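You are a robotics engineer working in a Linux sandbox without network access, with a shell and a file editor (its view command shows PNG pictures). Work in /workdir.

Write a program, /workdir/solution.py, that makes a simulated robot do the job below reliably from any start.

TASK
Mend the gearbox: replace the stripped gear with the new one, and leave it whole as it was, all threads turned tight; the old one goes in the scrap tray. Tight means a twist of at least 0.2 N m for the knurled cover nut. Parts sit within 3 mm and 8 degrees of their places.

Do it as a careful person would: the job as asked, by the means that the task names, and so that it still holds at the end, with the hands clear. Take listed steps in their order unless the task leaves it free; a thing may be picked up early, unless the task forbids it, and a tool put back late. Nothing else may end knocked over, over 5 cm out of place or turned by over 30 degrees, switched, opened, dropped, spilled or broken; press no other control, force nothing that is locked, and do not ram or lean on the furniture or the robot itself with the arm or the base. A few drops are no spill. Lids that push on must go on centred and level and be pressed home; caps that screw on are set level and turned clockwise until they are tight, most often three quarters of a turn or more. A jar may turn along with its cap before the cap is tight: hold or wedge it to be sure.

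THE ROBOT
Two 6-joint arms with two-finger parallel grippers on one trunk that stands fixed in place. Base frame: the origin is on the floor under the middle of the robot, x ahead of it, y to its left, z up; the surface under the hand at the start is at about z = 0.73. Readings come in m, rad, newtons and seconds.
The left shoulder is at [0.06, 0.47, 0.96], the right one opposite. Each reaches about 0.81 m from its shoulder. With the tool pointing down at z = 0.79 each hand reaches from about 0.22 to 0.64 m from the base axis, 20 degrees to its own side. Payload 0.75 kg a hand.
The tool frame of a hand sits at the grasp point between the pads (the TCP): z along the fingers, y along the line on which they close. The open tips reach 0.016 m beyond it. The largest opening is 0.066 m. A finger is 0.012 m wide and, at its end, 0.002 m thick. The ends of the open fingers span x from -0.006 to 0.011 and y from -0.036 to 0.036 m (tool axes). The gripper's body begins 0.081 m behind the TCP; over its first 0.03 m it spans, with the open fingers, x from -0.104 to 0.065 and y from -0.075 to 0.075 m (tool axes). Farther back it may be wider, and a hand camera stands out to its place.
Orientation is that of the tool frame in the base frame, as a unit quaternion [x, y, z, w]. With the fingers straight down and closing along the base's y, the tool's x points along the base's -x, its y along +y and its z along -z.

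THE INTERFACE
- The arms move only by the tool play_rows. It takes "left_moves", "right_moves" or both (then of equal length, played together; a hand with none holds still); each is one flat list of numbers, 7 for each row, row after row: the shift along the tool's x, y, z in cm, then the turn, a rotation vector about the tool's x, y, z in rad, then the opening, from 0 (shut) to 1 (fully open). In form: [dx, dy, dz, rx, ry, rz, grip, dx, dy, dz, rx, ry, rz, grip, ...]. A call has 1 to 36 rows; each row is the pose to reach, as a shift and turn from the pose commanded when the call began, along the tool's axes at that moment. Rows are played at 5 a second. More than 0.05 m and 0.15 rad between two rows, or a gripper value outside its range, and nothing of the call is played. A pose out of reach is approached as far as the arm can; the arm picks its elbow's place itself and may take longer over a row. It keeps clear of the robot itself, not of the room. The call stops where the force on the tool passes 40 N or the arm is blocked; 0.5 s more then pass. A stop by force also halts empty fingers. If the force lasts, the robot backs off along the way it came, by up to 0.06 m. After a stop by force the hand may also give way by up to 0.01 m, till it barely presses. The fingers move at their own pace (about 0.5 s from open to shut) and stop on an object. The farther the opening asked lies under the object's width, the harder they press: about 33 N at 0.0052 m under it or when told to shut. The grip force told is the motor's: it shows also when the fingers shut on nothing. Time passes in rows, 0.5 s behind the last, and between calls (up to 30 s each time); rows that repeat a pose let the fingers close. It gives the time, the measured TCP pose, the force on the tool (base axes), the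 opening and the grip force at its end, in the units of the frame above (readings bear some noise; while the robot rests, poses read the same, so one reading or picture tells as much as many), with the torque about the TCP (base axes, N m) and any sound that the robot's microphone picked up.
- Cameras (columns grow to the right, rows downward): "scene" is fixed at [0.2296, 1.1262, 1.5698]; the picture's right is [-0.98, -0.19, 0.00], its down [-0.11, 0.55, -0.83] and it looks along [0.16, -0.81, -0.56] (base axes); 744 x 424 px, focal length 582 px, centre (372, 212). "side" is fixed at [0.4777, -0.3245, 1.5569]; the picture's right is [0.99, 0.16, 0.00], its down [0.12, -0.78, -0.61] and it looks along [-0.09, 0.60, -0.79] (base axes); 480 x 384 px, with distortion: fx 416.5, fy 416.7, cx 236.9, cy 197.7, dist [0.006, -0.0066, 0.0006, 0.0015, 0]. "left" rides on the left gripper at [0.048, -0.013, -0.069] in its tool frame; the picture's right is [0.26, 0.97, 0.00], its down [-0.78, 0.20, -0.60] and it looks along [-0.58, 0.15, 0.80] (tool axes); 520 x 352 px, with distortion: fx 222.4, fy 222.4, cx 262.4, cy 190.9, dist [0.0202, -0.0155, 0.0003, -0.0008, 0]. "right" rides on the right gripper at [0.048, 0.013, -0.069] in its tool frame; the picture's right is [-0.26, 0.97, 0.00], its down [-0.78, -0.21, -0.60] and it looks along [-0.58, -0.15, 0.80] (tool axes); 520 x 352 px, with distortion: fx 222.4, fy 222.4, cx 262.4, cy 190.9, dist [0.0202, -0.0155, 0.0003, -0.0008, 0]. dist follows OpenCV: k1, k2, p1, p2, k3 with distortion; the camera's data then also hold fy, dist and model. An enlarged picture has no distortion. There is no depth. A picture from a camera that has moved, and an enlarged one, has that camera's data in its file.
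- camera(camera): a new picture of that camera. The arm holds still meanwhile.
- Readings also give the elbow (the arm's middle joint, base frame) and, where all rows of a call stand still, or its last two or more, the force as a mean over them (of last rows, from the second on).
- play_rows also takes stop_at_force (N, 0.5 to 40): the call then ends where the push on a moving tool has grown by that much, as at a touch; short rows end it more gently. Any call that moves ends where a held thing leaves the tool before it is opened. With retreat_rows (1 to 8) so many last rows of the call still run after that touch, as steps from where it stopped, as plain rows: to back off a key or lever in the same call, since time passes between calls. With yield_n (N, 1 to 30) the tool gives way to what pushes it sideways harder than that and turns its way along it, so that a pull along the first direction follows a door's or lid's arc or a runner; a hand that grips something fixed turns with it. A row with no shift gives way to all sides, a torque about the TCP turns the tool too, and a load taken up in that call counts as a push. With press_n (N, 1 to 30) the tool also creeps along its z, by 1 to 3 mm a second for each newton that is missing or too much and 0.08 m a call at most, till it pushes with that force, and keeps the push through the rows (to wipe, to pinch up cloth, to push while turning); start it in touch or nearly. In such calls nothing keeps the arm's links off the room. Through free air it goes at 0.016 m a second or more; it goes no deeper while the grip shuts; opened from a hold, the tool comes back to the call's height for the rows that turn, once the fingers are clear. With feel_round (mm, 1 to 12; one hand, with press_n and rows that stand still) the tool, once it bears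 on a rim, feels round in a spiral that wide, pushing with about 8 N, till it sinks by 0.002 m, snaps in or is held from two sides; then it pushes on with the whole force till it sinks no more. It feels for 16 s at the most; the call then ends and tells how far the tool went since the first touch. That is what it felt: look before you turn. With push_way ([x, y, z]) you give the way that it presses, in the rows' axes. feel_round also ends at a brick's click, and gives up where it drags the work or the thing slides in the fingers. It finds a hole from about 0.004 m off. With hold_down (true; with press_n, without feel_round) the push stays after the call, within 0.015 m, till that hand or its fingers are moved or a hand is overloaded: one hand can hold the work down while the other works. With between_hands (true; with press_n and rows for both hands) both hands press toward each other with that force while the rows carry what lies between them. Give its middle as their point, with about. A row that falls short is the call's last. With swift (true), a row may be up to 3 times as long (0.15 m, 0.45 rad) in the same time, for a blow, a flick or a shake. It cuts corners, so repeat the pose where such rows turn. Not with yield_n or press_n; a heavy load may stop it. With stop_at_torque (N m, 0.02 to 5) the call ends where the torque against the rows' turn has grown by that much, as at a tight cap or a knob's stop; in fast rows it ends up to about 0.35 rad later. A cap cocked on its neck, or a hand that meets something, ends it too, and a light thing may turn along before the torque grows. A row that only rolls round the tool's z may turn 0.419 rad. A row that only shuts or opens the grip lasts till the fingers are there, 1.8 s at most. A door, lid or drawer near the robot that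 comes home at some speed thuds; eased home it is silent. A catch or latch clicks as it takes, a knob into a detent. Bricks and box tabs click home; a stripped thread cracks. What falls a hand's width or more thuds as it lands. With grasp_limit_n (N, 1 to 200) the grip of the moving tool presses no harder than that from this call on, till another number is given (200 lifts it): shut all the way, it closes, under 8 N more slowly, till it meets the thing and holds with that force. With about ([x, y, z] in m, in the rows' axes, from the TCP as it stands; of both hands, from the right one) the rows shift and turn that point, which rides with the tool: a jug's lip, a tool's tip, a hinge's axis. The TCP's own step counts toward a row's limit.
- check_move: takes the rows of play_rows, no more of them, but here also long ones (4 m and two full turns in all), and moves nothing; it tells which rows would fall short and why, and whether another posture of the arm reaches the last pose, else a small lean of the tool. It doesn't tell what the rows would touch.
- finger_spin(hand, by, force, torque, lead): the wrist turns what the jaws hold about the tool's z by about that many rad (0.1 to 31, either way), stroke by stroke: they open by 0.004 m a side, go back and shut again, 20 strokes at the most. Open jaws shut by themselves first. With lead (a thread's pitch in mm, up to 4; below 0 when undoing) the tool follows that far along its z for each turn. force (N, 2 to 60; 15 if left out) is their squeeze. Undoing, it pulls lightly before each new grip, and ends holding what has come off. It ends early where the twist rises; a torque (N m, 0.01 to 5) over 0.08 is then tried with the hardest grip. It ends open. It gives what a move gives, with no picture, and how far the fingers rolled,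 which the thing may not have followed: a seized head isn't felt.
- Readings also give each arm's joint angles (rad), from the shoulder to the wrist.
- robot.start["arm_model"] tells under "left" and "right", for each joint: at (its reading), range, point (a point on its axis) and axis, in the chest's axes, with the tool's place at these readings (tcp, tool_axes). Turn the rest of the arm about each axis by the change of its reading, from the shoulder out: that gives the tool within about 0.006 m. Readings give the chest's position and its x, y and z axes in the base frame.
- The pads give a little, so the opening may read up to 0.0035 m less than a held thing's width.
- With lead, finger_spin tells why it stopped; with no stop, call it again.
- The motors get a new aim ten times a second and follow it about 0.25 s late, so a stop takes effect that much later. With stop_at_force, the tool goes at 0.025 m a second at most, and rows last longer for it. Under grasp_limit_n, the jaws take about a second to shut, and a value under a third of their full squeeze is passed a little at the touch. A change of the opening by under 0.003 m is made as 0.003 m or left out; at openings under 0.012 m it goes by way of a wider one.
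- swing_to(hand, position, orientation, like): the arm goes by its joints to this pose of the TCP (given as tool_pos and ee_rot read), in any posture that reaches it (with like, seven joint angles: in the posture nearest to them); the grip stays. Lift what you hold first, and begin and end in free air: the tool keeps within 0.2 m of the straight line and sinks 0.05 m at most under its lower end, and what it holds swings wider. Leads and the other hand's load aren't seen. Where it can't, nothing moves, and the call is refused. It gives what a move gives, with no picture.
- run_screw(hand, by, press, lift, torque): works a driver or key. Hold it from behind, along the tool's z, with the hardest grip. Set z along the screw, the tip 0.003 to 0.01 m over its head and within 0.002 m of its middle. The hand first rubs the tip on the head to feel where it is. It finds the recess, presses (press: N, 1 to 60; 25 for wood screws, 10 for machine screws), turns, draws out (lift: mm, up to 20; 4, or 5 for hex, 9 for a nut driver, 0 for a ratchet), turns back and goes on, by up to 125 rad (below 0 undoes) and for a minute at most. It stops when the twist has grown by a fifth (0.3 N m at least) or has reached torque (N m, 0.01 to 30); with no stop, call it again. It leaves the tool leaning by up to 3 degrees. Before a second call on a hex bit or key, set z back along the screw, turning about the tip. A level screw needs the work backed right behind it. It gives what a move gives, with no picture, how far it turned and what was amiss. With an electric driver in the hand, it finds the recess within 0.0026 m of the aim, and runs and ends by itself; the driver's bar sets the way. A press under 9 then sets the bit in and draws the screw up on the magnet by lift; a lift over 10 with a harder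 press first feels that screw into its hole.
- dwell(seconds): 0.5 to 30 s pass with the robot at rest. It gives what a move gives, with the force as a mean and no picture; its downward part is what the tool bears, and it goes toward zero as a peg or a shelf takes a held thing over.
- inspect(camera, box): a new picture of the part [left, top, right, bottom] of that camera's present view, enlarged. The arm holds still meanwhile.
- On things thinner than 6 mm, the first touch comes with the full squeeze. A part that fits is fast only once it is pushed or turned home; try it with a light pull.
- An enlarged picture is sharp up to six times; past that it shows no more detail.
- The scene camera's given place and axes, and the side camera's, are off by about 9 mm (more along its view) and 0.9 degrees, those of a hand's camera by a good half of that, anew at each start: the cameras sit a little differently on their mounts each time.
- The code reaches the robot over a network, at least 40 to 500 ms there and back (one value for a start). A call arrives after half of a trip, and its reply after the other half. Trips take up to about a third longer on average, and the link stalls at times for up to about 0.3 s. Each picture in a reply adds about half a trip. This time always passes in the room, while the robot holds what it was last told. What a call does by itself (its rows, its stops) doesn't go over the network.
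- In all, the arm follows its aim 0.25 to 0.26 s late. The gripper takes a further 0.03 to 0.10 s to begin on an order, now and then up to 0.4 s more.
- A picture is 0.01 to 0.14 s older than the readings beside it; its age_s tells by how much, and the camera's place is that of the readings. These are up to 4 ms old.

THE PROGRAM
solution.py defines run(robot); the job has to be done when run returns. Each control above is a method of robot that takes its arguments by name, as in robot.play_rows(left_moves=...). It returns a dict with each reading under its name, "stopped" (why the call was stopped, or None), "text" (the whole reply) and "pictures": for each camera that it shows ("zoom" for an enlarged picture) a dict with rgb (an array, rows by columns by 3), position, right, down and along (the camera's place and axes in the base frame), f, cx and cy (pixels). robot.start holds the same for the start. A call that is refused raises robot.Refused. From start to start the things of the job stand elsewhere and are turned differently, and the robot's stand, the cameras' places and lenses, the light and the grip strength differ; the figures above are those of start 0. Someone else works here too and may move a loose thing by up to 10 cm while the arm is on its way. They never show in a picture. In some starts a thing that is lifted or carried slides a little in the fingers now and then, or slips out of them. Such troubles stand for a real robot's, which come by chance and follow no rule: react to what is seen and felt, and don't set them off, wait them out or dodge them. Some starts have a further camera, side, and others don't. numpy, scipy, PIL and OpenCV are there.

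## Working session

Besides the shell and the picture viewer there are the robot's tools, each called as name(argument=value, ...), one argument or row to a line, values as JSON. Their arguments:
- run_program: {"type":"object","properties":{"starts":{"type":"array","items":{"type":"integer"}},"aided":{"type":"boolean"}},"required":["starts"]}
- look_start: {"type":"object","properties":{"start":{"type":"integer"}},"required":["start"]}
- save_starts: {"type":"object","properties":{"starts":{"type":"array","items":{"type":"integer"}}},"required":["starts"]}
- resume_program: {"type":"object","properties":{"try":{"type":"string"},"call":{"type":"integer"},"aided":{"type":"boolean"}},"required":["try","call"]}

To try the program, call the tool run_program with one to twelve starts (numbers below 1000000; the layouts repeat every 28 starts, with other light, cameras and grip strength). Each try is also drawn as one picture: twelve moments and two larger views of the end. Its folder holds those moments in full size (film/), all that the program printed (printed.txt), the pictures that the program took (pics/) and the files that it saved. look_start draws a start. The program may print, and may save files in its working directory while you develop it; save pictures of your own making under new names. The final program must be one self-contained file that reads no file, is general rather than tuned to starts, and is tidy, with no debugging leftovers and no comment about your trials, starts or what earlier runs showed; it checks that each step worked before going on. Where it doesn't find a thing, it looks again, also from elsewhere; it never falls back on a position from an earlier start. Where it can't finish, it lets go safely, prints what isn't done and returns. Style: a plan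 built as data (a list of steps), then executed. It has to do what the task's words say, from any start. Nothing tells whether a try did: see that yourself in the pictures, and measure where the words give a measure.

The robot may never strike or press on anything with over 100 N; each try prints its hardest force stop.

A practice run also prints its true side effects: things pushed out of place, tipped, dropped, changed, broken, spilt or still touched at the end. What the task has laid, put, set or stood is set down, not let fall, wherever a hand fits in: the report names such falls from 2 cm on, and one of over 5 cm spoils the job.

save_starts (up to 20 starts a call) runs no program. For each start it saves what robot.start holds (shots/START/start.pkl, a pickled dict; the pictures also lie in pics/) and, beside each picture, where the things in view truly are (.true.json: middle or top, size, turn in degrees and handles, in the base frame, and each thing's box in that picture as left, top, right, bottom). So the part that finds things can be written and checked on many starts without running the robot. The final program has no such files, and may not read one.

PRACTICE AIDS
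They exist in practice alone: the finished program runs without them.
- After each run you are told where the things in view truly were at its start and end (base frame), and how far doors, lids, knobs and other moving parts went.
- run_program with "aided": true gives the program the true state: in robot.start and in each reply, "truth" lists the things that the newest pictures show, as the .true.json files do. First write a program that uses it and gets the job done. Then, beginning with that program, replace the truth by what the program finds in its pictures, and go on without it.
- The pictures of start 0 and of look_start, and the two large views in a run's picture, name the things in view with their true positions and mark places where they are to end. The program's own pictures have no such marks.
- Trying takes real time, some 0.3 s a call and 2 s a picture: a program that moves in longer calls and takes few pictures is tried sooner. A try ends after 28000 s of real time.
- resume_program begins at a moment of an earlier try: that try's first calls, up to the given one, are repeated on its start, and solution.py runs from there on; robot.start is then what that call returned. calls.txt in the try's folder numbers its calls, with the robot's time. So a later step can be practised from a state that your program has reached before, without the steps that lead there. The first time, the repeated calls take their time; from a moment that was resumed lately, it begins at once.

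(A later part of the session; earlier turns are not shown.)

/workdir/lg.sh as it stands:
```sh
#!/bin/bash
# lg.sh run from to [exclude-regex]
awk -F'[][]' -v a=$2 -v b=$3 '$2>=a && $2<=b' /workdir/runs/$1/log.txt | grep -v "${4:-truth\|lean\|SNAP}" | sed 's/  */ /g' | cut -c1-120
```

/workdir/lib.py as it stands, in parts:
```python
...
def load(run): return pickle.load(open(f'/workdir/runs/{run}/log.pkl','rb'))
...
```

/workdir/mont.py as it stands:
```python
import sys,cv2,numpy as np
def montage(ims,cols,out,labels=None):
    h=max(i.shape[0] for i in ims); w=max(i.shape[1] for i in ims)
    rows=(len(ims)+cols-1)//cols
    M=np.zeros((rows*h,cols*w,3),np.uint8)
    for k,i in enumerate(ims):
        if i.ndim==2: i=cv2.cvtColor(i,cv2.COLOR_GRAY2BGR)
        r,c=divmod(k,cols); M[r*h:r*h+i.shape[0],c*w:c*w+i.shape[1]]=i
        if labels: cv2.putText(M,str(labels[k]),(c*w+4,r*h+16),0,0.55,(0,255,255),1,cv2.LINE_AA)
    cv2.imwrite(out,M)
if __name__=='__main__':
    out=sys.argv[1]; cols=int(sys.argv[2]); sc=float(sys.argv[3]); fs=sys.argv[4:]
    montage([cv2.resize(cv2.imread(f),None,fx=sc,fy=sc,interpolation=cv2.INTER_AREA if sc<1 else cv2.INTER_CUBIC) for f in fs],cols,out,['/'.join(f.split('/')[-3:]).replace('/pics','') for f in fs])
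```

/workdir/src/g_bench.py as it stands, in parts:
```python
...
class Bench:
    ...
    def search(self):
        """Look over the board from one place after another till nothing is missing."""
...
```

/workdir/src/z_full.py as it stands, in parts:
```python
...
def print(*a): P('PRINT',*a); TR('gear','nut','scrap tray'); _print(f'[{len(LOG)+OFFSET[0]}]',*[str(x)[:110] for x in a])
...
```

```bash
cd /workdir && cat src/a_geometry.py src/b_shape.py src/c_parts.py src/d_view.py src/y_dbg.py src/z_full.py
```

```text
from dataclasses import dataclass
from functools import lru_cache

import cv2
import numpy as np
from scipy.optimize import least_squares
from scipy.spatial.transform import Rotation

MM = 1e-3
DEG = np.pi / 180
UP = np.array([0.0, 0.0, 1.0])


class Trouble(Exception):
    """A step did not work."""


# ---------------------------------------------------------------- poses (4 x 4 matrices)

def turn(vector):
    return cv2.Rodrigues(np.array(vector, float))[0]


def turn_vector(R):
    return Rotation.from_matrix(R).as_rotvec()


def pose(R=None, p=(0, 0, 0)):
    T = np.eye(4)
    T[:3, 3] = p
    if R is not None:
        T[:3, :3] = R
    return T


def flat(x=0.0, y=0.0, z=0.0, yaw=0.0):
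    return pose(turn([0, 0, yaw]), (x, y, z))


def raised(T, mm):
    return flat(z=mm * MM) @ T


def inv(T):
    return pose(T[:3, :3].T, -T[:3, :3].T @ T[:3, 3])


def apply(T, points):
    return np.asarray(points) @ T[:3, :3].T + T[:3, 3]


def down(yaw):
    """Fingers straight down; the hand's camera looks along yaw."""
    return turn([0, 0, yaw]) @ np.diag([-1.0, 1.0, -1.0])


def heading(T):
    return np.arctan2(T[1, 0], T[0, 0])


def tilt(T):
    return np.arccos(np.clip(T[2, 2], -1, 1))


def levelled(T):
    return flat(*T[:3, 3], heading(T))


def wrap(angle, period=2 * np.pi):
    return (angle + period / 2) % period - period / 2


def apart(A, B):
    """Distance and angle between two poses."""
    return np.linalg.norm(A[:3, 3] - B[:3, 3]), np.linalg.norm(turn_vector(A[:3, :3].T @ B[:3, :3]))


def aside(A, B):
    return np.linalg.norm(A[:2, 3] - B[:2, 3])


# ---------------------------------------------------------------- edge models (built in mm, kept in m)

def circle(radius, centre=(0, 0), count=None):
    angles = np.linspace(0, 2 * np.pi, count or int(np.clip(radius * 6, 16, 48)), endpoint=False)
    return radius * np.c_[np.cos(angles), np.sin(angles)] + centre


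def rectangle(a, b, centre=(0, 0), corner=0):
    outline = []
    for k, (i, j) in enumerate(((1, 1), (-1, 1), (-1, -1), (1, -1))):
        angles = (k + np.linspace(0, 1, 5 if corner else 1)) * np.pi / 2
        outline.append(corner * np.c_[np.cos(angles), np.sin(angles)] + (i * (a - corner), j * (b - corner)))
    return np.vstack(outline) + centre


def toothed(count, flank, phase=0.0):
    """A gear's outline; flank lists (radius, half width) from a tooth's root to its tip."""
    radii, widths = np.array(flank, float).T
    angles = np.r_[-widths / radii, (widths / radii)[::-1]]
    angles = (angles + phase + np.arange(count)[:, None] * 2 * np.pi / count).ravel()
    return np.tile(np.r_[radii, radii[::-1]], count)[:, None] * np.c_[np.cos(angles), np.sin(angles)]


class Shape:
    """Sample points on a thing's edges, and upright solids that can hide them."""

    def __init__(self, period=2 * np.pi):
        self.period = period
        self.edges = np.zeros((0, 10))
        self.posts = np.zeros((0, 4))
        self.solids = []

    @property
    def points(self):
        return self.edges[:, :3]

    @property
    def middle(self):
        return (self.points.min(0) + self.points.max(0)) / 2

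    def line(self, a, b, facing=(0, 0, 0), step=1.5, weight=1.0):
        a, b = np.array(a, float), np.array(b, float)
        length = np.linalg.norm(b - a)
        count = max(1, round(length / step))
        points = a + (np.arange(count)[:, None] + 0.5) / count * (b - a)
        rest = [*(b - a) / length, *facing, weight * min(1, length / count)]
        self.edges = np.vstack([self.edges, np.c_[points * MM, np.tile(rest, (count, 1))]])

    def rim(self, outline, z, one_sided=False, **options):
        for a, b in zip(outline, np.roll(outline, -1, 0)):
            dx, dy = (b - a) / np.linalg.norm(b - a)
            self.line([*a, z], [*b, z], (dy, -dx, 0) if one_sided else (0, 0, 0), **options)

    def solid(self, outline, foot, top):
        low = outline.min(0) - 1
        mask = np.zeros(np.ceil((outline.max(0) + 1 - low) * 5).astype(int)[::-1], np.uint8)
        cv2.fillPoly(mask, [np.round((outline - low) * 80).astype(np.int32)], 1, shift=4)
        self.solids.append((cv2.erode(mask, np.ones((5, 5), np.uint8)) > 0, low * MM, foot * MM, top * MM))

    def prism(self, outline, foot, top, **options):
        self.rim(outline, top, **options)
        self.rim(outline, foot, one_sided=True, **options)
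        self.solid(outline, foot, top)

    def post(self, radius, foot, top, centre=(0, 0)):
        """The two sides of an upright cylinder, wherever it is seen from."""
        heights = np.arange(foot + 0.7, top - 0.5, 1.2)
        self.posts = np.vstack([self.posts, [np.array([*centre, z, radius]) * MM for z in heights]])

    def samples(self, eye):
        centres, radii = self.posts[:, :3], self.posts[:, 3:]
        towards = eye[:2] - centres[:, :2]
        bearing = np.arctan2(towards[:, 1], towards[:, 0])
        spread = np.arccos(np.minimum(radii[:, 0] / np.linalg.norm(towards, axis=1), 1))
        sides = [centres + radii * np.c_[np.cos(a), np.sin(a), 0 * a] for a in (bearing - spread, bearing + spread)]
        sides = np.c_[np.vstack(sides), np.tile([0, 0, 1, 0, 0, 0, 1], (2 * len(radii), 1))]
        return np.vstack([self.edges, sides])

    def hides(self, points, eye):
        hidden, rays = np.zeros(len(points), bool), eye - points
        rise = np.where(np.abs(rays[:, 2]) < 1e-6, 1e-6, rays[:, 2])
        for mask, low, foot, top in self.solids:
            a, b = (foot + 2e-4 - points[:, 2]) / rise, (top - 2e-4 - points[:, 2]) / rise
            enter, leave = np.maximum(np.minimum(a, b), 0.002), np.minimum(np.maximum(a, b), 1)
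            k = np.nonzero((leave > enter) & ~hidden)[0]
            along = enter[k, None] + (leave - enter)[k, None] * np.linspace(0, 1, 9)
            cells = np.round((points[k, None, :2] + along[..., None] * rays[k, None, :2] - low) * 5000).astype(int)
            cells = np.clip(cells, 0, np.array(mask.shape[::-1]) - 1)
            hidden[k] = mask[cells[..., 1], cells[..., 0]].any(1)
        return hidden


# ---------------------------------------------------------------- the parts (mm, from each one's foot)

BOARD_Z = 0.742
SHAFT_X, SIDE_TIP, MIDDLE_TIP = 36.15, 70.4, 82.4
TEETH_TOP, NUT_HOME, PITCH = 45, 72, 1.0
PAD = np.array([2.5, 0, 11]) * MM
WHEEL_FLANK = [(21.62, 1.57), (23, 1.6), (24.3, 1.24), (25.82, 0.44)]
PINION_FLANK = [(9.6, 1.55), (11, 1.56), (12.3, 1.21), (13.74, 0.42)]
FINGER_HULLS = [
    [(8.1, 0, 16.5), (-1.7, 0, 16.1), (8.1, 1.6, 16.5), (-1.7, 1.6, 16.1),
     (19, 6, -40), (19, 27, -40), (-25, 6.5, -50), (-25, 30, -50)],
    [(19, 5.5, -40), (19, 30, -40), (25, 7, -46), (25, 33, -46), (29, 7, -52), (29, 35, -52),
     (29, 7.5, -59), (29, 37, -59), (22, 8, -62), (22, 37, -62), (-20, 7, -52), (-20, 33, -52)]]


def finger_shape(gap):
    shape = Shape()
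    for side in (-1, 1):
        for a, b, weight in (((8.1, 0.06, 16.45), (-1.7, -0.06, 16.1), 2),
                             ((8.1, 0.06, 16.45), (8.1, 1.63, 16.45), 2),
                             ((-1.7, -0.06, 16.1), (-17.8, 4.43, -28.63), 2),
                             ((8.1, 1.63, 16.45), (15.9, 18.9, -22.31), 2),
                             ((8.1, 0.06, 16.45), (14.3, 3.55, -15.85), 0.6),
                             ((1.9, 1.85, -1.4), (-8.4, 4.73, -30.3), 1),
                             ((1.9, 1.85, -1.4), (6.03, 4.16, -23.08), 1)):
            ends = (np.array([a, b]) + (0, gap / 2, 0)) * (1, side, 1)
            shape.line(*ends, step=0.7, weight=weight)
    return shape


def hub(shape, foot, top, centre=(0, 0)):
    shape.rim(circle(7.05, centre), top)
    shape.post(7.05, foot, top, centre)
    shape.solid(circle(7.05, centre), foot, top)


@lru_cache(None)
def housing_shape(mounted):
    """The housing, with those parts on it that are named in mounted."""
    shape = Shape()
    shape.rim(rectangle(76, 35), 36)
    for side in (-1, 1):
        wall = rectangle(4.6, 19.85, (side * 69.6, 0))
        shape.prism(wall, 36, 63.6)
        for corner in wall:
            shape.line([*corner, 37], [*corner, 63])
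    hub(shape, 46, 63.1, (-SHAFT_X, 0))
    shape.solid(circle(13.7, (-SHAFT_X, 0)), 37, 45)
    for name, x, wheel in (('middle', 0, 37), ('output', SHAFT_X, 46.5)):
        if name in mounted:
            shape.solid(circle(25, (x, 0)), wheel, wheel + 8)
            hub(shape, 56, 63, (x, 0))
        else:
            shape.rim(circle(6, (x, 0)), 37)
            shape.post(3, 38, 64, (x, 0))
    if 'cover' in mounted:
        shape.rim(rectangle(74.1, 19, corner=5), 72)
        shape.rim(rectangle(74.1, 19, corner=5), 64, one_sided=True)
        for side in (-1, 1):
            shape.rim(circle(3.6, (side * SHAFT_X, 0)), 72)
    else:
        for x, top in ((-SHAFT_X, SIDE_TIP), (0, MIDDLE_TIP), (SHAFT_X, SIDE_TIP)):
            shape.rim(circle(1.92, (x, 0)), top)
            shape.post(3, 64, top - 1.5, (x, 0))
            shape.solid(circle(3, (x, 0)), 36, top - 1.2)
    if 'nut' in mounted:
        shape.solid(circle(13), 77, 92)
    return shape


@lru_cache(None)
def nut_shape():
    shape = Shape(15 * DEG)
    shape.prism(circle(1, count=48) * np.tile([13, 12.3], 24)[:, None], 5, 15, step=0.85)
    shape.rim(circle(3.35), 15)
    return shape


@lru_cache(None)
def motor_pinion_shape():
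    shape = Shape(30 * DEG)
    shape.prism(toothed(12, PINION_FLANK), 0, 8)
    hub(shape, 8, 26)
    shape.solid(circle(3), 26, 33)
    return shape


@lru_cache(None)
def cover_shape():
    shape = Shape(np.pi)
    for z, weight in ((8, 1), (0, 0.5)):
        shape.rim(rectangle(74.1, 19, corner=5), z, weight=weight / 2)
        for x in (-SHAFT_X, 0, SHAFT_X):
            shape.rim(circle(3.6, (x, 0)), z, weight=weight * 2)
    return shape


@lru_cache(None)
def tray_shape():
    """Only its silhouette: the rim on the far side and the foot on the near side."""
    shape = Shape(np.pi)
    shape.rim(rectangle(42, 54.5, corner=8)[::-1], 21, one_sided=True)
    shape.rim(rectangle(40, 52.5, corner=8), 0.5, one_sided=True)
    return shape


@lru_cache(None)
def middle_gear_shape():
    shape = Shape(30 * DEG)
    shape.prism(toothed(24, WHEEL_FLANK), 0, 8)
    shape.prism(toothed(12, PINION_FLANK, 7.5 * DEG), 8, 18)
    hub(shape, 18, 26)
    shape.rim(circle(3.15), 26)
    return shape


@lru_cache(None)
def output_gear_shape():
    shape = Shape(15 * DEG)
    shape.prism(toothed(24, WHEEL_FLANK), 9.6, 17.45)
    hub(shape, 17.5, 26)
    shape.rim(circle(3.15), 26)
    return shape


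# ---------------------------------------------------------------- fitting edge models to a picture

def camera_pose(picture):
    axes = np.c_[picture['right'], picture['down'], picture['along']]
    return pose(Rotation.from_matrix(axes).as_matrix(), picture['position'])


class View:
    """A picture without distortion, taken from the pose eye."""

    def __init__(self, picture, eye):
        self.rgb, self.eye, self.f = picture['rgb'], eye, picture['f']
        self.centre = np.array([picture['cx'], picture['cy']]) - 0.5
        self.size = np.array(self.rgb.shape[1::-1])
        self.blocked = np.zeros(self.rgb.shape[:2], np.uint8)
        self.trace(np.sqrt(self.rgb.astype(np.float32) + 12) * 20)

    def tint(self, colour):
        return np.log(self.rgb + np.float32(20)) @ np.float32(colour)

    def trace_only(self, colour):
        """Keep only the outlines of what has this colour."""
        self.trace(np.dstack([40 * np.clip(self.tint(colour), 0.25, 0.6)] * 3))

    def trace(self, image):
        self.image = cv2.GaussianBlur(image, (0, 0), 0.8)
        smooth = cv2.GaussianBlur(self.image, (0, 0), 0.8)
        gx, gy = cv2.Sobel(smooth, cv2.CV_32F, 1, 0) / 8, cv2.Sobel(smooth, cv2.CV_32F, 0, 1) / 8
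        a, b = (gx * gx - gy * gy).mean(2), (2 * gx * gy).mean(2)
        slope, way = np.sqrt(np.hypot(a, b)), np.arctan2(b, a) / 2
        grid = np.dstack(np.meshgrid(*map(np.arange, self.size)))
        beside = [self.sample(slope, grid + k * np.dstack([np.cos(way), np.sin(way)])) for k in (-1, 1)]
        self.noise = max(0.25, float(np.median(slope)))
        ridge = (slope >= np.maximum(*beside)) * np.clip((slope / self.noise - 1.5) / 4, 0, 1)
        self.ridges = np.dstack([ridge * np.cos(2 * way), ridge * np.sin(2 * way)]).astype(np.float32)

    @staticmethod
    def sample(image, pixels):
        return cv2.remap(image, pixels.astype(np.float32), None, cv2.INTER_LINEAR, borderMode=cv2.BORDER_REPLICATE)

    def project(self, points):
        local = apply(inv(self.eye), points)
        return self.centre + self.f * local[..., :2] / np.maximum(local[..., 2:], 1e-3)

    def on_plane(self, pixel, z):
        ray = self.eye[:3, :3] @ np.r_[pixel - self.centre, self.f]
        return self.eye[:3, 3] + ray * (z - self.eye[2, 3]) / ray[2]

    def block(self, points, margin=7):
        """Leave out the part of the picture that lies within the outline of these points."""
        outline = cv2.convexHull(np.clip(self.project(points), -3e3, 3e3).astype(np.int32))
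        cv2.fillConvexPoly(self.blocked, outline, 1)
        cv2.polylines(self.blocked, [outline], True, 1, margin)

    def shown(self, shape, T):
        """The edge samples in sight: points, pixels, normals in the picture, pixels per metre, weights."""
        eye = apply(inv(T), self.eye[:3, 3])
        edges = shape.samples(eye)
        rays = eye - edges[:, :3]
        rays /= np.linalg.norm(rays, axis=1)[:, None]
        local = apply(inv(self.eye) @ T, edges[:, :3])
        pixels = self.project(apply(T, edges[:, :3]))
        good = (local[:, 2] > 0.02) & (pixels > 3).all(1) & (pixels < self.size - 4).all(1)
        good &= ~edges[:, 6:9].any(1) | ((edges[:, 6:9] * rays).sum(1) > 0.08)
        good &= np.abs((edges[:, 3:6] * rays).sum(1)) < 0.985
        k = np.nonzero(good)[0]
        k = k[self.blocked[pixels[k, 1].astype(int), pixels[k, 0].astype(int)] == 0]
        k = k[~shape.hides(edges[k, :3], eye)]
        local, ways = local[k], edges[k, 3:6] @ (self.eye[:3, :3].T @ T[:3, :3]).T
        tangents = ways[:, :2] * local[:, 2:] - local[:, :2] * ways[:, 2:]
        normals = tangents[:, ::-1] * (-1, 1) / (np.linalg.norm(tangents, axis=1)[:, None] + 1e-12)
        gains = np.c_[normals, -(normals * local[:, :2]).sum(1) / local[:, 2]] * self.f / local[:, 2:]
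        return apply(T, edges[k, :3]), pixels[k], normals, gains @ self.eye[:3, :3].T, edges[k, 9]

    def seek(self, pixels, normals, reach):
        """How far along its normal each sample's edge lies in the picture, and how clear it is."""
        steps = np.arange(-reach - 1.5, reach + 1.6, 0.5)
        tangents = normals[:, ::-1] * (1, -1)
        lanes = [self.sample(self.image, (pixels + k * tangents)[:, None] + steps[:, None] * normals[:, None])
                 for k in (-1, 0, 1)]
        profile = sum(lanes) / 3
        across = np.sqrt(((profile[:, 2:] - profile[:, :-2]) ** 2).mean(2))
        along = np.sqrt(((lanes[2] - lanes[0])[:, 2:-2] ** 2).mean(2)) / 2
        a, b, c = across[:, :-2], across[:, 1:-1], across[:, 2:]
        peak = (b >= a) & (b > c) & (along < 0.7 * b)
        offsets = np.where(peak, steps[2:-2] + 0.25 * (a - c) / np.minimum(a - 2 * b + c, -1e-6), 0)
        clarity = peak * np.clip((b / self.noise - 1.5) / 5, 0, 1)
        merit = clarity * np.sqrt(b / (b.max(1, keepdims=True) + 1e-6)) * np.exp(-0.5 * (offsets / (0.6 * reach)) ** 2)
        best = np.arange(len(pixels)), merit.argmax(1)
        return offsets[best], clarity[best]

    def refine(self, shape, T, doubt, reaches=(7, 5, 4, 3, 2, 2)):
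        """The pose near T that fits best, and the share of its edges that the picture bears out.

        doubt is how far T may be off: sideways, in height, in tilt and in yaw.
        """
        prior, stiffness = T, np.diag(np.array(doubt, float)[[0, 0, 1, 2, 2, 3]] ** -2)
        for reach in reaches:
            points, pixels, normals, gains, weights = self.shown(shape, T)
            if weights.sum() < 20:
                return T, 0.0
            offsets, clarity = self.seek(pixels, normals, reach)
            middle = apply(T, shape.middle)
            J = np.c_[gains, np.cross(points - middle, gains)]
            back = np.r_[apply(prior, shape.middle) - middle, turn_vector(prior[:3, :3] @ T[:3, :3].T)]
            x = np.zeros(6)
            for k in range(6):
                w = 0.3 * weights * clarity / (1 + ((offsets - J @ x) / max(0.5, reach / (2 + k))) ** 2)
                x = np.linalg.solve(J.T @ (w[:, None] * J) + stiffness, J.T @ (w * offsets) + stiffness @ back)
            R = turn(x[3:])
            T = pose(R, middle - R @ middle + x[:3]) @ T
        return T, float(np.average(clarity * np.exp(-0.5 * (offsets - J @ x) ** 2), weights=weights))

    def locate(self, shape, guesses, reach, doubt, keep=6):
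        """Slide each guess about on its level by up to reach (m) and refine those that match best."""
        pixel = np.linalg.norm(apply(guesses[0], shape.middle) - self.eye[:3, 3]) / self.f
        step = max(2 * pixel, reach / 25)
        steps = np.arange(-int(reach / step) - 1, int(reach / step) + 2) * step
        shifts = np.array([(x, y, 0) for x in steps for y in steps])
        ridges = cv2.GaussianBlur(self.ridges * (self.blocked == 0)[..., None], (0, 0), step / pixel)
        matches = []
        for T in guesses:
            points, _, normals, _, weights = self.shown(shape, T)
            if weights.sum() < 20:
                continue
            k = slice(None, None, 1 + len(points) // 250)
            doubled = np.c_[normals[:, 0] ** 2 - normals[:, 1] ** 2, 2 * normals.prod(1)] * weights[:, None]
            scores = np.tensordot(self.sample(ridges, self.project(points[k] + shifts[:, None])), doubled[k])
            peaks = np.nonzero(scores >= cv2.dilate(scores.reshape(len(steps), -1), np.ones((5, 5))).ravel())[0]
            matches += [(scores[i] / weights[k].sum(), flat(*shifts[i]) @ T)
                        for i in peaks[np.argsort(-scores[peaks])[:2]]]
        matches.sort(key=lambda match: -match[0])
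        fits = [self.refine(shape, T, doubt) for T in [guesses[0]] + [T for _, T in matches[:keep]]]
        return max(fits, key=lambda fit: fit[1])


import pickle, time, os
np.set_printoptions(precision=4,suppress=True,linewidth=200)
LOG=[]; TXT=[]; SPY=[]
def P(*a):
    TXT.append(f'[{len(LOG)+OFFSET[0]}] '+' '.join(str(x) for x in a))
OFFSET=[0]
def draw(view,shape,T,sc=1.5):
    im=cv2.resize(view.rgb[:,:,::-1],None,fx=sc,fy=sc,interpolation=cv2.INTER_CUBIC)
    if shape is not None:
        for u in (view.shown(shape,T)[1]+.5)*sc-.5:
            cv2.circle(im,tuple(np.round(u*16).astype(int)),13,(0,255,0),-1,cv2.LINE_AA,4)
    return im
def DBG(tag,hand,view,shape,T,q):
    n=len(LOG)+OFFSET[0]
    cv2.imwrite(f'fit_{n:03d}_{tag.split()[0]}.jpg',draw(view,shape,T))
    LOG[-1][3].setdefault('fits',[]).append(dict(tag=tag,q=q,T=T,eye=view.eye,tool=hand.tool,gap=hand.gap,side=hand.side,read=hand.read,blocked=cv2.imencode('.png',view.blocked)[1]))
    P('  fit',tag,f'q={q:.2f}',show(T))
class Spy:
    def __init__(s,robot): s.r=robot; s.start=robot.start; s.Refused=robot.Refused; s.truth={t['name']:t for t in robot.start.get('truth') or []}
    def __getattr__(s,name):
        if name.startswith('__'): raise AttributeError(name)
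        def call(**kw):
            o=getattr(s.r,name)(**kw)
            for t in o.get('truth') or []: s.truth[t['name']]=t
            LOG.append((name,kw,o,{})); s.last=o
            extra={k:v for k,v in o.items() if not k.startswith(('left_','right_','chest','text','pictures','truth','left joints allow','right joints allow')) and k!='t' and v is not None and 'of its own' not in k}
            if extra: P('!!',extra)
            return o
        return call
def finish(robot):
    out=[]
    for name,kw,o,x in LOG:
        o=dict(o)
        if o.get('pictures'):
            o['pictures']={k:{**p,'rgb':cv2.imencode('.png',p['rgb'])[1]} for k,p in o['pictures'].items()}
        out.append((name,kw,o,x))
    pickle.dump(dict(start=robot.start,log=out,offset=OFFSET[0]),open('log.pkl','wb'))
    open('log.txt','w').write('\n'.join(TXT)+'\n')
class Pk(pickle.Pickler):
    def persistent_id(s,o):
        if isinstance(o,Spy): return 'robot'
        if isinstance(o,type) and o.__name__ in ('Hand','Shape','Part','Job','Thing','Bench','Planner'): return 'class:'+o.__name__
class Upk(pickle.Unpickler):
    def persistent_load(s,i): return SPY[0] if i=='robot' else globals()[i[6:]]
def snap(name,state):
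    n=len(LOG)+OFFSET[0]
    with open(f'snap_{name}.pkl','wb') as f: Pk(f).dump((n,state))
    P('SNAP',name,n)
def unsnap(path):
    n,state=Upk(open(path,'rb')).load(); OFFSET[0]=n
    return state
def run(robot):
    spy=Spy(robot); SPY.append(spy)
    try: work(spy)
    except Exception:
        import traceback; P(traceback.format_exc()); print(traceback.format_exc()[-600:])
    finally: finish(robot)
def tp(t): return flat(t['centre'][0],t['centre'][1],t['foot_top_z'][0],np.radians(t['yaw']))
def show(T): return f'{np.round(T[:3,3]*1e3,1)} yaw {np.degrees(heading(T)):.1f} tilt {np.degrees(min(tilt(T),np.pi-tilt(T))):.1f}'
def TR(*names):
    for n,t in SPY[0].truth.items():
        if any(k in n for k in names): P('   truth',n,t.get('centre'),t.get('yaw'),t.get('tilt'),t.get('foot_top_z'))
_print=print
def print(*a): P('PRINT',*a); TR('gear','nut','scrap tray'); _print(f'[{len(LOG)+OFFSET[0]}]',*[str(x)[:110] for x in a])
def STEP(job,k,what):
    P('==== step',k,what,'t',getattr(SPY[0],'last',{}).get('t') if LOG else 0); snap(str(k),(job,k)); TR('housing')
def trace(cls,name,fmt):
    f=getattr(cls,name)
    def g(*a,**k):
        r=f(*a,**k); P(fmt(r,*a,**k)); return r
    setattr(cls,name,g)
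def lean(h): return f'lean {np.round(turn_vector(h.lean)/DEG,1)} rise {h.rise*1e3:.1f}'
def gripstr(G): return f'{np.round(G[:3,3]*1e3,1)} tiltxy {np.round(np.degrees(np.arcsin(G[:2,2])),1)}'
trace(Hand,'carry',lambda r,h,T,*a,**k:f' carry z {(T[2,3]-BOARD_Z)*1e3:.1f} err {np.round((h.load.pose-T)[:3,3]*1e3,1)} tilt {tilt(h.load.pose)/DEG:.1f} gap {h.gap:.1f}')
trace(Hand,'check_load',lambda r,h:f' grip {gripstr(h.load.grip)}')
trace(Hand,'look',lambda r,h,*a,**k:f'   {h.side} {lean(h)}')
trace(Hand,'true_up',lambda r,h,*a:f' flange {show(h.flange)}')
trace(Job,'close_on',lambda r,j,h,p,f:f' closed {h.gap:.1f} at {gripstr(inv(h.tool)@p.pose)}')
trace(Job,'best_grasp',lambda r,j,p,pl:f'GRASP {p.name} {r[0].side} {show(p.pose@r[1])}')
trace(Job,'best_stop',lambda r,j,h,pl:f'STOP {r[0]} {show(r[1])}')
trace(Hand,'twist',lambda r,h,c,s,a,*x,**k:f' twist {a} tz {r[h.side+"_ft_torque"][2]} roll {h.q[5]:.2f} gap {h.gap:.1f}')
trace(Hand,'circle',lambda r,h,T,rad:f' CIRCLE {rad} z {(h.load.pose[2,3]-BOARD_Z)*1e3:.1f} err {np.round((h.tool-T)[:3,3]*1e3,1)}')
trace(Hand,'settle',lambda r,h,T,**k:f' settled {np.round((h.tool-T)[:3,3]*1e3,1)}')
trace(Job,'comes_loose',lambda r,j,h:f' loose {r}')
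def work(robot):
    if os.path.exists('/workdir/resume.txt') and robot.start['t']>0:
        job,k=unsnap(open('/workdir/resume.txt').read().strip()); execute(job,k)
    else: execute(Job(robot))
```

```bash
cd /workdir && grep -n "==== step" runs/020_start41/log.txt | cut -c1-80; ./lg.sh 020_start41 400 460
```

```text
1:[0] ==== step 0 check the left camera t 0
6:[2] ==== step 1 check the right camera t None
11:[4] ==== step 2 find the things t None
68:[48] ==== step 3 unscrew the nut t None
131:[131] ==== step 4 lay the nut aside t None
142:[143] ==== step 5 lay the cover aside t None
166:[172] ==== step 6 lay the output gear aside t None
191:[200] ==== step 7 put the stripped gear in the scrap tray t None
240:[266] ==== step 8 fit the new gear t None
294:[333] ==== step 9 fit the output gear t None
327:[367] ==== step 10 fit the cover t None
357:[397] ==== step 11 fit the nut t None
387:[432] ==== step 12 turn the nut tight t None
[401] fit nut q=0.94 [469.1 317.9 743.5] yaw 120.7 tilt 0.3
[405] fit nut q=0.92 [469.3 317.3 742.8] yaw 120.7 tilt 0.3
[408] settled [-0. 0.1 0.1]
[411] settled [0.8 0.2 0.2]
[412] closed 24.7 at [ 3.4 0.4 21.6] tiltxy [-0.2 -0.1]
[413] carry z 10.0 err [ 0.9 -0.1 -1.5] tilt 0.1 gap 24.7
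[414] carry z 20.0 err [-1.2 0.6 -1. ] tilt 0.3 gap 24.7
[415] fit nut q=0.97 [468.2 317.6 760.8] yaw 120.7 tilt 0.7
[415] grip [ 3.4 0. 21.9] tiltxy [-0.6 -0.1]
[415] STOP seat [477.4 74.8 820. ] yaw 75.0 tilt 0.0
[418] fit housing q=0.71 [478. 74.7 740. ] yaw -134.7 tilt 0.2
[419] carry z 94.4 err [-0.5 1.4 -0.8] tilt 0.2 gap 24.7
[420] fit nut q=0.96 [477.1 76.4 835.7] yaw 75.3 tilt 0.3
[420] grip [ 3.3 0.1 21.8] tiltxy [-0.4 -0.5]
[421] fit housing q=0.66 [477.2 75.5 742.1] yaw -135.1 tilt 0.2
[423] settled [-0.1 -0.4 -0.8]
[424] carry z 78.6 err [-0.3 -0.1 0.8] tilt 0.2 gap 24.7
[425] carry z 77.5 err [0.1 0. 2.5] tilt 0.2 gap 24.7
[426] carry z 76.5 err [ 0. -0.6 2.1] tilt 0.2 gap 24.7
[431] fit housing q=0.66 [478.3 74.2 741.8] yaw -134.7 tilt 0.3
[432] fit nut q=0.93 [477.1 74.7 820.3] yaw 75.3 tilt 0.5
[432] ==== step 12 turn the nut tight t None
[434] fit housing q=0.78 [477.6 74.9 742.3] yaw -135.0 tilt 0.1
[437] fit housing q=0.61 [478.1 74.9 741.7] yaw -134.8 tilt 0.6
[439] fit housing q=0.71 [476.7 75.4 742.2] yaw -134.4 tilt 0.4
[441] fit housing q=0.73 [477.1 75. 742.1] yaw -134.9 tilt 0.4
[441] flange [ 0.4 -0.4 0. ] yaw -0.0 tilt 0.2
[443] fit housing q=0.75 [477.6 74.7 742. ] yaw -134.9 tilt 0.0
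[444] fit nut q=0.92 [477.1 74.7 820.3] yaw 75.1 tilt 0.5
[448] fit nut q=0.96 [477.5 74.6 820.1] yaw 74.6 tilt 0.1
[450] settled [-0.1 -0.7 -0.1]
[451] closed 25.5 at [ 0. -0. 22.2] tiltxy [0.3 0. ]
[452] twist 5.1 tz 0.08 roll -2.54 gap 24.7
[455] fit nut q=0.15 [480.3 70.3 819.9] yaw 75.1 tilt 0.0
[455] PRINT Trouble: the nut is not where it was
[460] fit housing q=0.72 [477.4 74.9 742.3] yaw -134.9 tilt 0.0
```

```bash
cd /workdir && ls runs/020_start41 | grep -v fit_ ; ls runs/020_start41/fit_4[45]*; python3 mont.py v/a.png 3 0.7 runs/020_start41/fit_444_nut.jpg runs/020_start41/fit_448_nut.jpg runs/020_start41/fit_455_nut.jpg runs/020_start41/fit_460_housing.jpg runs/020_start41/fit_461*.jpg; sed -n '447,457p' runs/020_start41/calls.txt | cut -c1-200
```

```text
calls.txt
film
film.png
log.pkl
log.txt
pics
printed.txt
snap_0.pkl
snap_1.pkl
snap_10.pkl
snap_11.pkl
snap_12.pkl
snap_2.pkl
snap_3.pkl
snap_4.pkl
snap_5.pkl
snap_6.pkl
snap_7.pkl
snap_8.pkl
snap_9.pkl
solution.py
runs/020_start41/fit_441_housing.jpg
runs/020_start41/fit_443_housing.jpg
runs/020_start41/fit_444_nut.jpg
runs/020_start41/fit_448_nut.jpg
runs/020_start41/fit_455_nut.jpg
447 996.8 s play_rows
448 997.3 s inspect
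449 1000.2 s play_rows
450 1002.3 s play_rows
451 1004.4 s play_rows
452 1012.5 s play_rows
453 1013.8 s play_rows
454 1017.5 s play_rows
455 1017.9 s inspect
456 1019.5 s play_rows
457 1021.5 s play_rows[ WARN:0@0.038] global loadsave.cpp:275 findDecoder imread_('runs/020_start41/fit_461*.jpg'): can't open/read file: check file path/integrity
Traceback (most recent call last):
  File "/workdir/mont.py", line 13, in <module>
    montage([cv2.resize(cv2.imread(f),None,fx=sc,fy=sc,interpolation=cv2.INTER_AREA if sc<1 else cv2.INTER_CUBIC) for f in fs],cols,out,['/'.join(f.split('/')[-3:]).replace('/pics','') for f in fs])
             ~~~~~~~~~~^^^^^^^^^^^^^^^^^^^^^^^^^^^^^^^^^^^^^^^^^^^^^^^^^^^^^^^^^^^^^^^^^^^^^^^^^^^^^^^^^^^^^^^^^^
cv2.error: OpenCV(4.12.0) /io/opencv/modules/imgproc/src/resize.cpp:4208: error: (-215:Assertion failed) !ssize.empty() in function 'resize'
```

View /workdir/v/a.png

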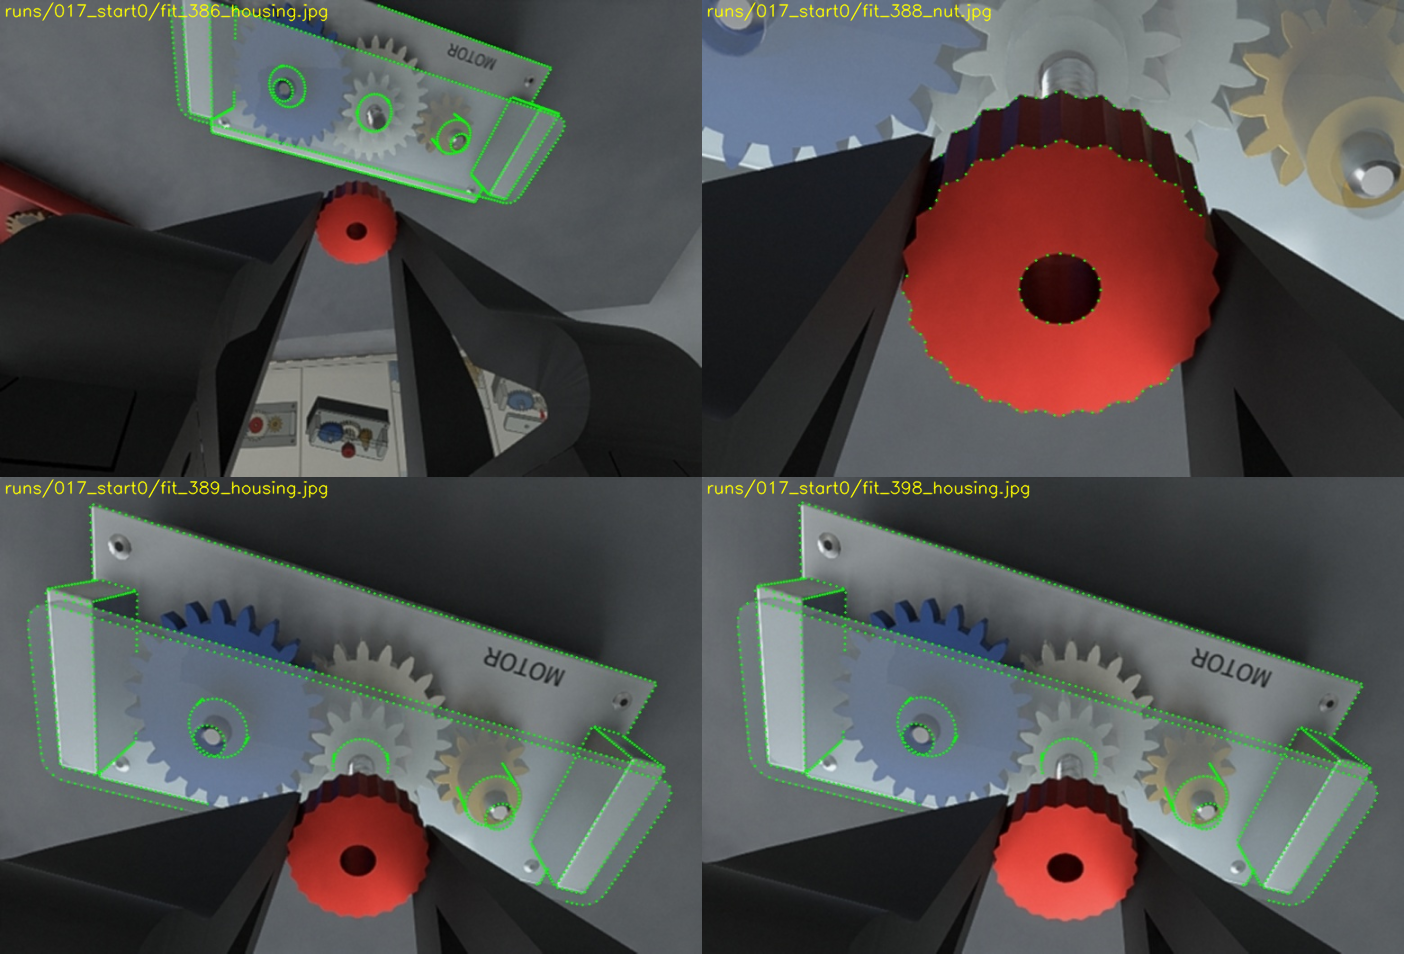

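```bash
cd /workdir && python3 mont.py v/a.png 2 0.7 runs/020_start41/fit_444_nut.jpg runs/020_start41/fit_448_nut.jpg runs/020_start41/fit_455_nut.jpg runs/020_start41/fit_460_housing.jpg; cat lib.py | head -40; python3 - <<'E'
import pickle,numpy as np
np.set_printoptions(precision=4,suppress=True,linewidth=200)
d=pickle.load(open('/workdir/runs/020_start41/log.pkl','rb'))
for i in range(446,458):
    name,kw,o,x=d['log'][i]
    s='left' if 'left_moves' in kw else 'right'
    print(i+1,name,{k:v for k,v in kw.items() if 'moves' not in k},o.get('stopped'), o.get(s+'_tool_pos'),o.get(s+'_force'),o.get(s+'_grip_width'))
    for t in o.get('truth') or []:
        if 'nut' in t['name']: print('     ',t['name'],t.get('centre'),t.get('tilt'),t.get('foot_top_z'))
    if 'sound' in (o.get('text') or '') or 'hear' in (o.get('text') or ''): print(o['text'][-300:])
E
```

```text
import pickle,time,sys,os,glob
src=''.join(open('/workdir/src/'+f).read() for f in ('a_geometry.py','b_shape.py','c_parts.py','d_view.py','e_arm.py','y_dbg.py'))
exec(src)
from mont import montage
def load(run): return pickle.load(open(f'/workdir/runs/{run}/log.pkl','rb'))
def fits(run,tags=None):
    d=load(run); out=[]
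    for i,(n,kw,o,x) in enumerate(d['log']):
        for f in x.get('fits',[]):
            if tags is None or f['tag'] in tags.split(','):
                p=dict(list(o['pictures'].values())[0]); p['rgb']=cv2.imdecode(p['rgb'],1)
                v=View(p,f['eye']); v.blocked=cv2.imdecode(f['blocked'],0)
                out.append(dict(f,view=v,n=i+1+d['offset'],truth={t['name']:t for t in o.get('truth') or []}))
    return out
def joint(make,par,F,Ts,its=4):
    """fit dimensions, poses free"""
    par=dict(par); names=list(par)
    for it in range(its):
        S=make(**par); A=[];b=[]; qs=[]
        Ss=[make(**{**par,k:par[k]+0.02}) for k in names]
        for i,f in enumerate(F):
            v=f['view']; Ts[i],q=v.refine(S,Ts[i],(.005,.003,.02,.1)); qs.append(q)
            pts,pix,nrm,g,w=v.shown(S,Ts[i]); off,cl=v.seek(pix,nrm,4 if it<2 else 2)
            eye=apply(inv(Ts[i]),v.eye[:3,3]); all0=apply(Ts[i],S.samples(eye)[:,:3])
            from scipy.spatial import cKDTree
            k=cKDTree(all0).query(pts)[1]
            D=[]
            for S2 in Ss:
                a2=apply(Ts[i],S2.samples(eye)[:,:3])
                d=(a2[k]-pts) if len(a2)==len(all0) else a2[cKDTree(a2).query(pts)[1]]*0
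                D.append((d*g).sum(1)/0.02)
            D=np.array(D).T; J=np.c_[g,np.cross(pts-pts.mean(0),g)]
            ww=np.sqrt(w*cl/(1+(off/(2 if it<2 else 1))**2))[:,None]
            J,D,o=J*ww,D*ww,off*ww[:,0]
            Q=np.linalg.qr(J)[0]; A.append(D-Q@(Q.T@D)); b.append(o-Q@(Q.T@o))
        A=np.vstack(A); b=np.concatenate(b); Hs=A.T@A+np.eye(len(names))*1
        x=np.linalg.solve(Hs,A.T@b)
        for k,d in zip(names,x): par[k]+=d
        print(np.round(qs,2),{k:round(float(v),2) for k,v in par.items()},np.round(np.sqrt(np.diag(np.linalg.inv(Hs))),2))
    return par
447 play_rows {} None [0.4768, 0.0752, 0.8508] [0.1, 0.1, -2.0] 0.0369
      knurled cover nut [0.477, 0.077, 0.827] 0 [0.82, 0.835]
448 inspect {'camera': 'left', 'box': [190, 120, 324, 210]} None None None None
      knurled cover nut [0.477, 0.077, 0.827] 0 [0.82, 0.835]
449 play_rows {} None [0.4775, 0.075, 0.8421] [5.7, -5.1, 0.2] 0.0369
      knurled cover nut [0.477, 0.077, 0.827] 0 [0.82, 0.835]
450 play_rows {} None [0.4768, 0.0752, 0.8401] [-4.0, 3.7, -2.8] 0.0369
      knurled cover nut [0.477, 0.077, 0.827] 0 [0.82, 0.835]
451 play_rows {'grasp_limit_n': 8} None [0.477, 0.0751, 0.8404] [-2.3, 1.1, -0.3] 0.0255
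      knurled cover nut [0.477, 0.077, 0.827] 0 [0.82, 0.835]
452 play_rows {} None [0.4784, 0.073, 0.8427] [10.5, -10.0, 3.1] 0.0247
      knurled cover nut [0.478, 0.076, 0.831] 1 [0.824, 0.839]
453 play_rows {'grasp_limit_n': 200} None [0.4778, 0.0738, 0.8414] [4.2, -3.8, 0.9] 0.0369
      knurled cover nut [0.583, -0.043, 0.755] 60 [0.735, 0.774]
454 play_rows {} None [0.4775, 0.0735, 0.841] [4.6, -5.0, 0.9] 0.0369
      knurled cover nut [0.62, -0.036, 0.741] 36 [0.725, 0.757]
455 inspect {'camera': 'left', 'box': [187, 132, 326, 226]} None None None None
      knurled cover nut [0.62, -0.036, 0.741] 36 [0.725, 0.757]
456 play_rows {'grasp_limit_n': 200} None [0.4775, 0.0732, 0.8433] [-12.8, 11.9, 0.3] 0.0657
      knurled cover nut [0.62, -0.036, 0.741] 36 [0.725, 0.757]
457 play_rows {} None [0.4765, 0.0733, 0.8545] [13.4, -14.3, -0.7] 0.0657
      knurled cover nut [0.62, -0.036, 0.741] 36 [0.725, 0.757]
458 play_rows {} None [0.4791, 0.0736, 0.8712] [11.6, -11.2, 0.2] 0.0657
      knurled cover nut [0.62, -0.036, 0.741] 36 [0.725, 0.757]
```

View /workdir/v/a.png

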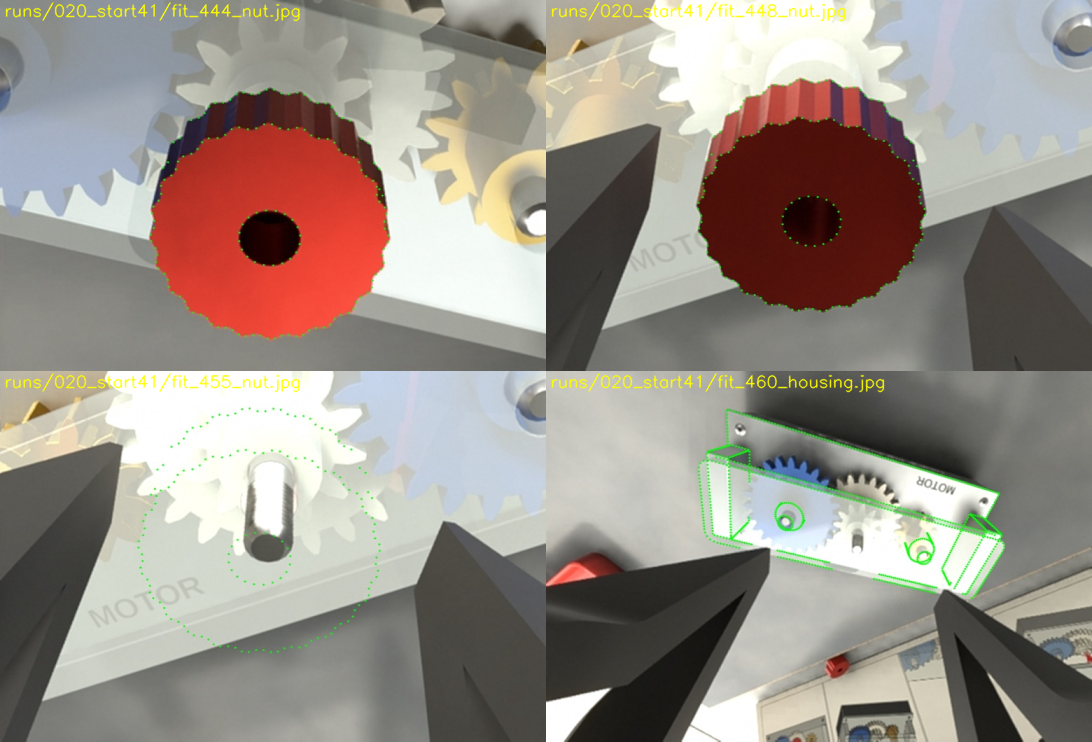

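```bash
cd /workdir && cat > t17.py <<'E'
import pickle,numpy as np,sys,glob,re
np.set_printoptions(precision=1,suppress=True,linewidth=200)
for run in sorted(glob.glob(f'/workdir/runs/{sys.argv[1]}_start*')):
    txt=open(run+'/log.txt').read()
    m=re.search(r'\[(\d+)\] ==== step 12',txt)
    if not m: continue
    d=pickle.load(open(run+'/log.pkl','rb')); off=d['offset']
    ns=[int(x) for x in re.findall(r'\[(\d+)\]  twist 5.1',txt)][:int(sys.argv[2])]
    print(run.split('/')[-1])
    for n in ns:
        name,kw,o,x=d['log'][n-1-off]; s='left' if 'left_moves' in kw else 'right'
        b=d['log'][n-2-off][2]; a=d['log'][n-off][2]
        def nut(o):
            for t in o.get('truth') or []:
                if 'nut' in t['name']: return f"{t['foot_top_z'][0]*1e3-742:.0f}/{t.get('tilt')}"
        print('  ',n,s,np.array(b[s+'_tool_pos'])*1e3,'move',(np.array(o[s+'_tool_pos'])-b[s+'_tool_pos'])*1e3,'after open',(np.array(a[s+'_tool_pos'])-b[s+'_tool_pos'])*1e3,'nut',nut(b),nut(o),nut(a),'gap',b[s+'_grip_width']*1e3,o[s+'_grip_width']*1e3)
E
python3 t17.py 020 3
```

```text
020_start28
   358 left [386.7 243.7 840.8] move [-1.3 -0.9 -1.4] after open [ 0.1 -1.6 -1.4] nut 77/1 77/0 77/0 gap 25.0 24.8
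   364 left [386.1 243.6 840.1] move [-0.4 -0.5 -1.4] after open [-0.1 -0.1 -1.4] nut 77/0 76/0 76/0 gap 25.2 25.2
   370 left [385.8 244.  840.4] move [-0.5 -1.2 -1.5] after open [-0.2 -0.7 -1.5] nut 76/0 75/0 75/0 gap 25.4 25.2
020_start29
   366 left [326.5 142.1 841.3] move [-0.1 -0.6 -1.1] after open [ 0.2 -0.9 -1.1] nut 78/0 77/0 77/0 gap 25.1 25.1
   374 left [326.4 142.4 839.8] move [-0.5 -0.8 -0.7] after open [-0.2 -1.2 -0.8] nut 77/0 76/0 76/0 gap 25.5 25.5
   381 left [326.7 142.9 839. ] move [-0.3 -1.7 -0.5] after open [-0.1 -1.9 -0.5] nut 76/0 75/0 75/0 gap 25.1 24.7
020_start30
   487 left [410.  142.8 842.6] move [-0.7 -1.4 -0.9] after open [-0.2 -1.6 -0.9] nut 78/0 77/1 77/0 gap 25.2 24.9
   494 left [410.3 142.7 840.5] move [-0.5 -1.1 -0.9] after open [ 0.  -1.4 -0.9] nut 77/0 76/0 76/0 gap 25.2 25.2
   501 left [410.2 143.  841. ] move [-1.1 -1.6 -1.5] after open [-0.8 -1.8 -1.5] nut 76/0 75/0 75/0 gap 25.5 25.5
020_start31
   506 left [433.1  79.4 841.5] move [-0.7 -0.2 -1. ] after open [-0.2 -0.8  1.4] nut 78/0 77/0 77/0 gap 25.2 25.2
   513 left [432.8  80.2 841. ] move [-1.1 -0.7 -0.6] after open [-0.7 -1.2 -0.6] nut 77/0 76/0 76/0 gap 25.5 25.5
   519 left [432.8  80.7 839.5] move [-1.6 -1.3 -0.7] after open [-1.1 -1.8 -0.8] nut 76/0 75/0 75/0 gap 25.2 24.8
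020_start32
   388 left [374.6 196.3 842.1] move [-0.6 -1.  -1. ] after open [ 0.6 -1.9 -1.2] nut 78/0 77/0 77/0 gap 24.9 24.9
   396 left [374.7 196.7 840.9] move [-1.2 -1.1 -0.9] after open [-1.1 -1.1 -0.9] nut 77/0 76/0 76/0 gap 25.2 25.2
   402 left [374.9 196.4 839.5] move [-1.1 -1.1 -0.9] after open [-0.2 -1.7 -1.2] nut 76/0 75/0 75/0 gap 25.5 25.2
020_start33
   407 left [309.4 146.3 841.1] move [-1.7 -0.7 -0.7] after open [-0.6 -1.5 -0.7] nut 78/0 77/0 77/0 gap 25.0 25.0
   414 left [309.4 146.9 840. ] move [-1.6 -1.1 -1.3] after open [-1.3 -1.2 -1.7] nut 77/0 76/0 76/0 gap 25.3 25.3
   420 left [309.4 146.3 839. ] move [-1.  -1.  -0.8] after open [-0.9 -0.9 -0.8] nut 76/0 75/0 75/0 gap 25.5 25.5
020_start36
   382 left [332.9   4.8 842.4] move [-0.5 -0.8 -1.3] after open [-0.5 -0.9 -1.2] nut 78/0 77/0 77/0 gap 25.1 24.9
   388 left [332.7   4.8 842.8] move [-1.  -0.4 -1.3] after open [-1.  -0.5 -1.2] nut 77/0 77/0 77/0 gap 25.3 25.3
   395 left [332.8   5.6 841.6] move [-3.4 -1.6 -1.5] after open [-2.1 -3.1 -1.9] nut 77/0 76/0 76/0 gap 25.3 25.3
020_start41
   452 left [477.   75.1 840.4] move [ 1.4 -2.1  2.3] after open [ 0.8 -1.3  1. ] nut 78/0 82/1 -7/60 gap 25.5 24.7
020_start44
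   387 right [354.2 -57.4 845.2] move [ 1.5 -1.9 -1.7] after open [ 2.3  0.2 -2.1] nut 78/0 77/0 77/0 gap 25.4 24.8
   394 right [355.5 -56.3 845.1] move [-0.1 -0.3 -1.3] after open [ 0.  -0.3 -1.2] nut 77/0 76/0 76/0 gap 25.4 25.4
   400 right [355.9 -56.2 844.4] move [-0.3  0.3 -0.5] after open [-0.1  0.4 -0.5] nut 76/0 75/0 75/0 gap 25.4 25.4
020_start54
   402 left [387.1   3.9 844.5] move [ 0.1 -0.2 -0.7] after open [ 0.3 -0.7 -2.4] nut 78/0 77/0 77/0 gap 24.8 24.7
   409 left [386.9   6.1 845.1] move [-1.6 -1.9 -1.3] after open [-1.6 -1.9 -1.3] nut 77/0 76/0 76/0 gap 25.4 25.4
   417 left [387.1   4.7 843.8] move [-0.4 -1.2 -1.9] after open [-0.3 -1.2 -1.9] nut 76/0 75/0 75/0 gap 25.4 25.1
```

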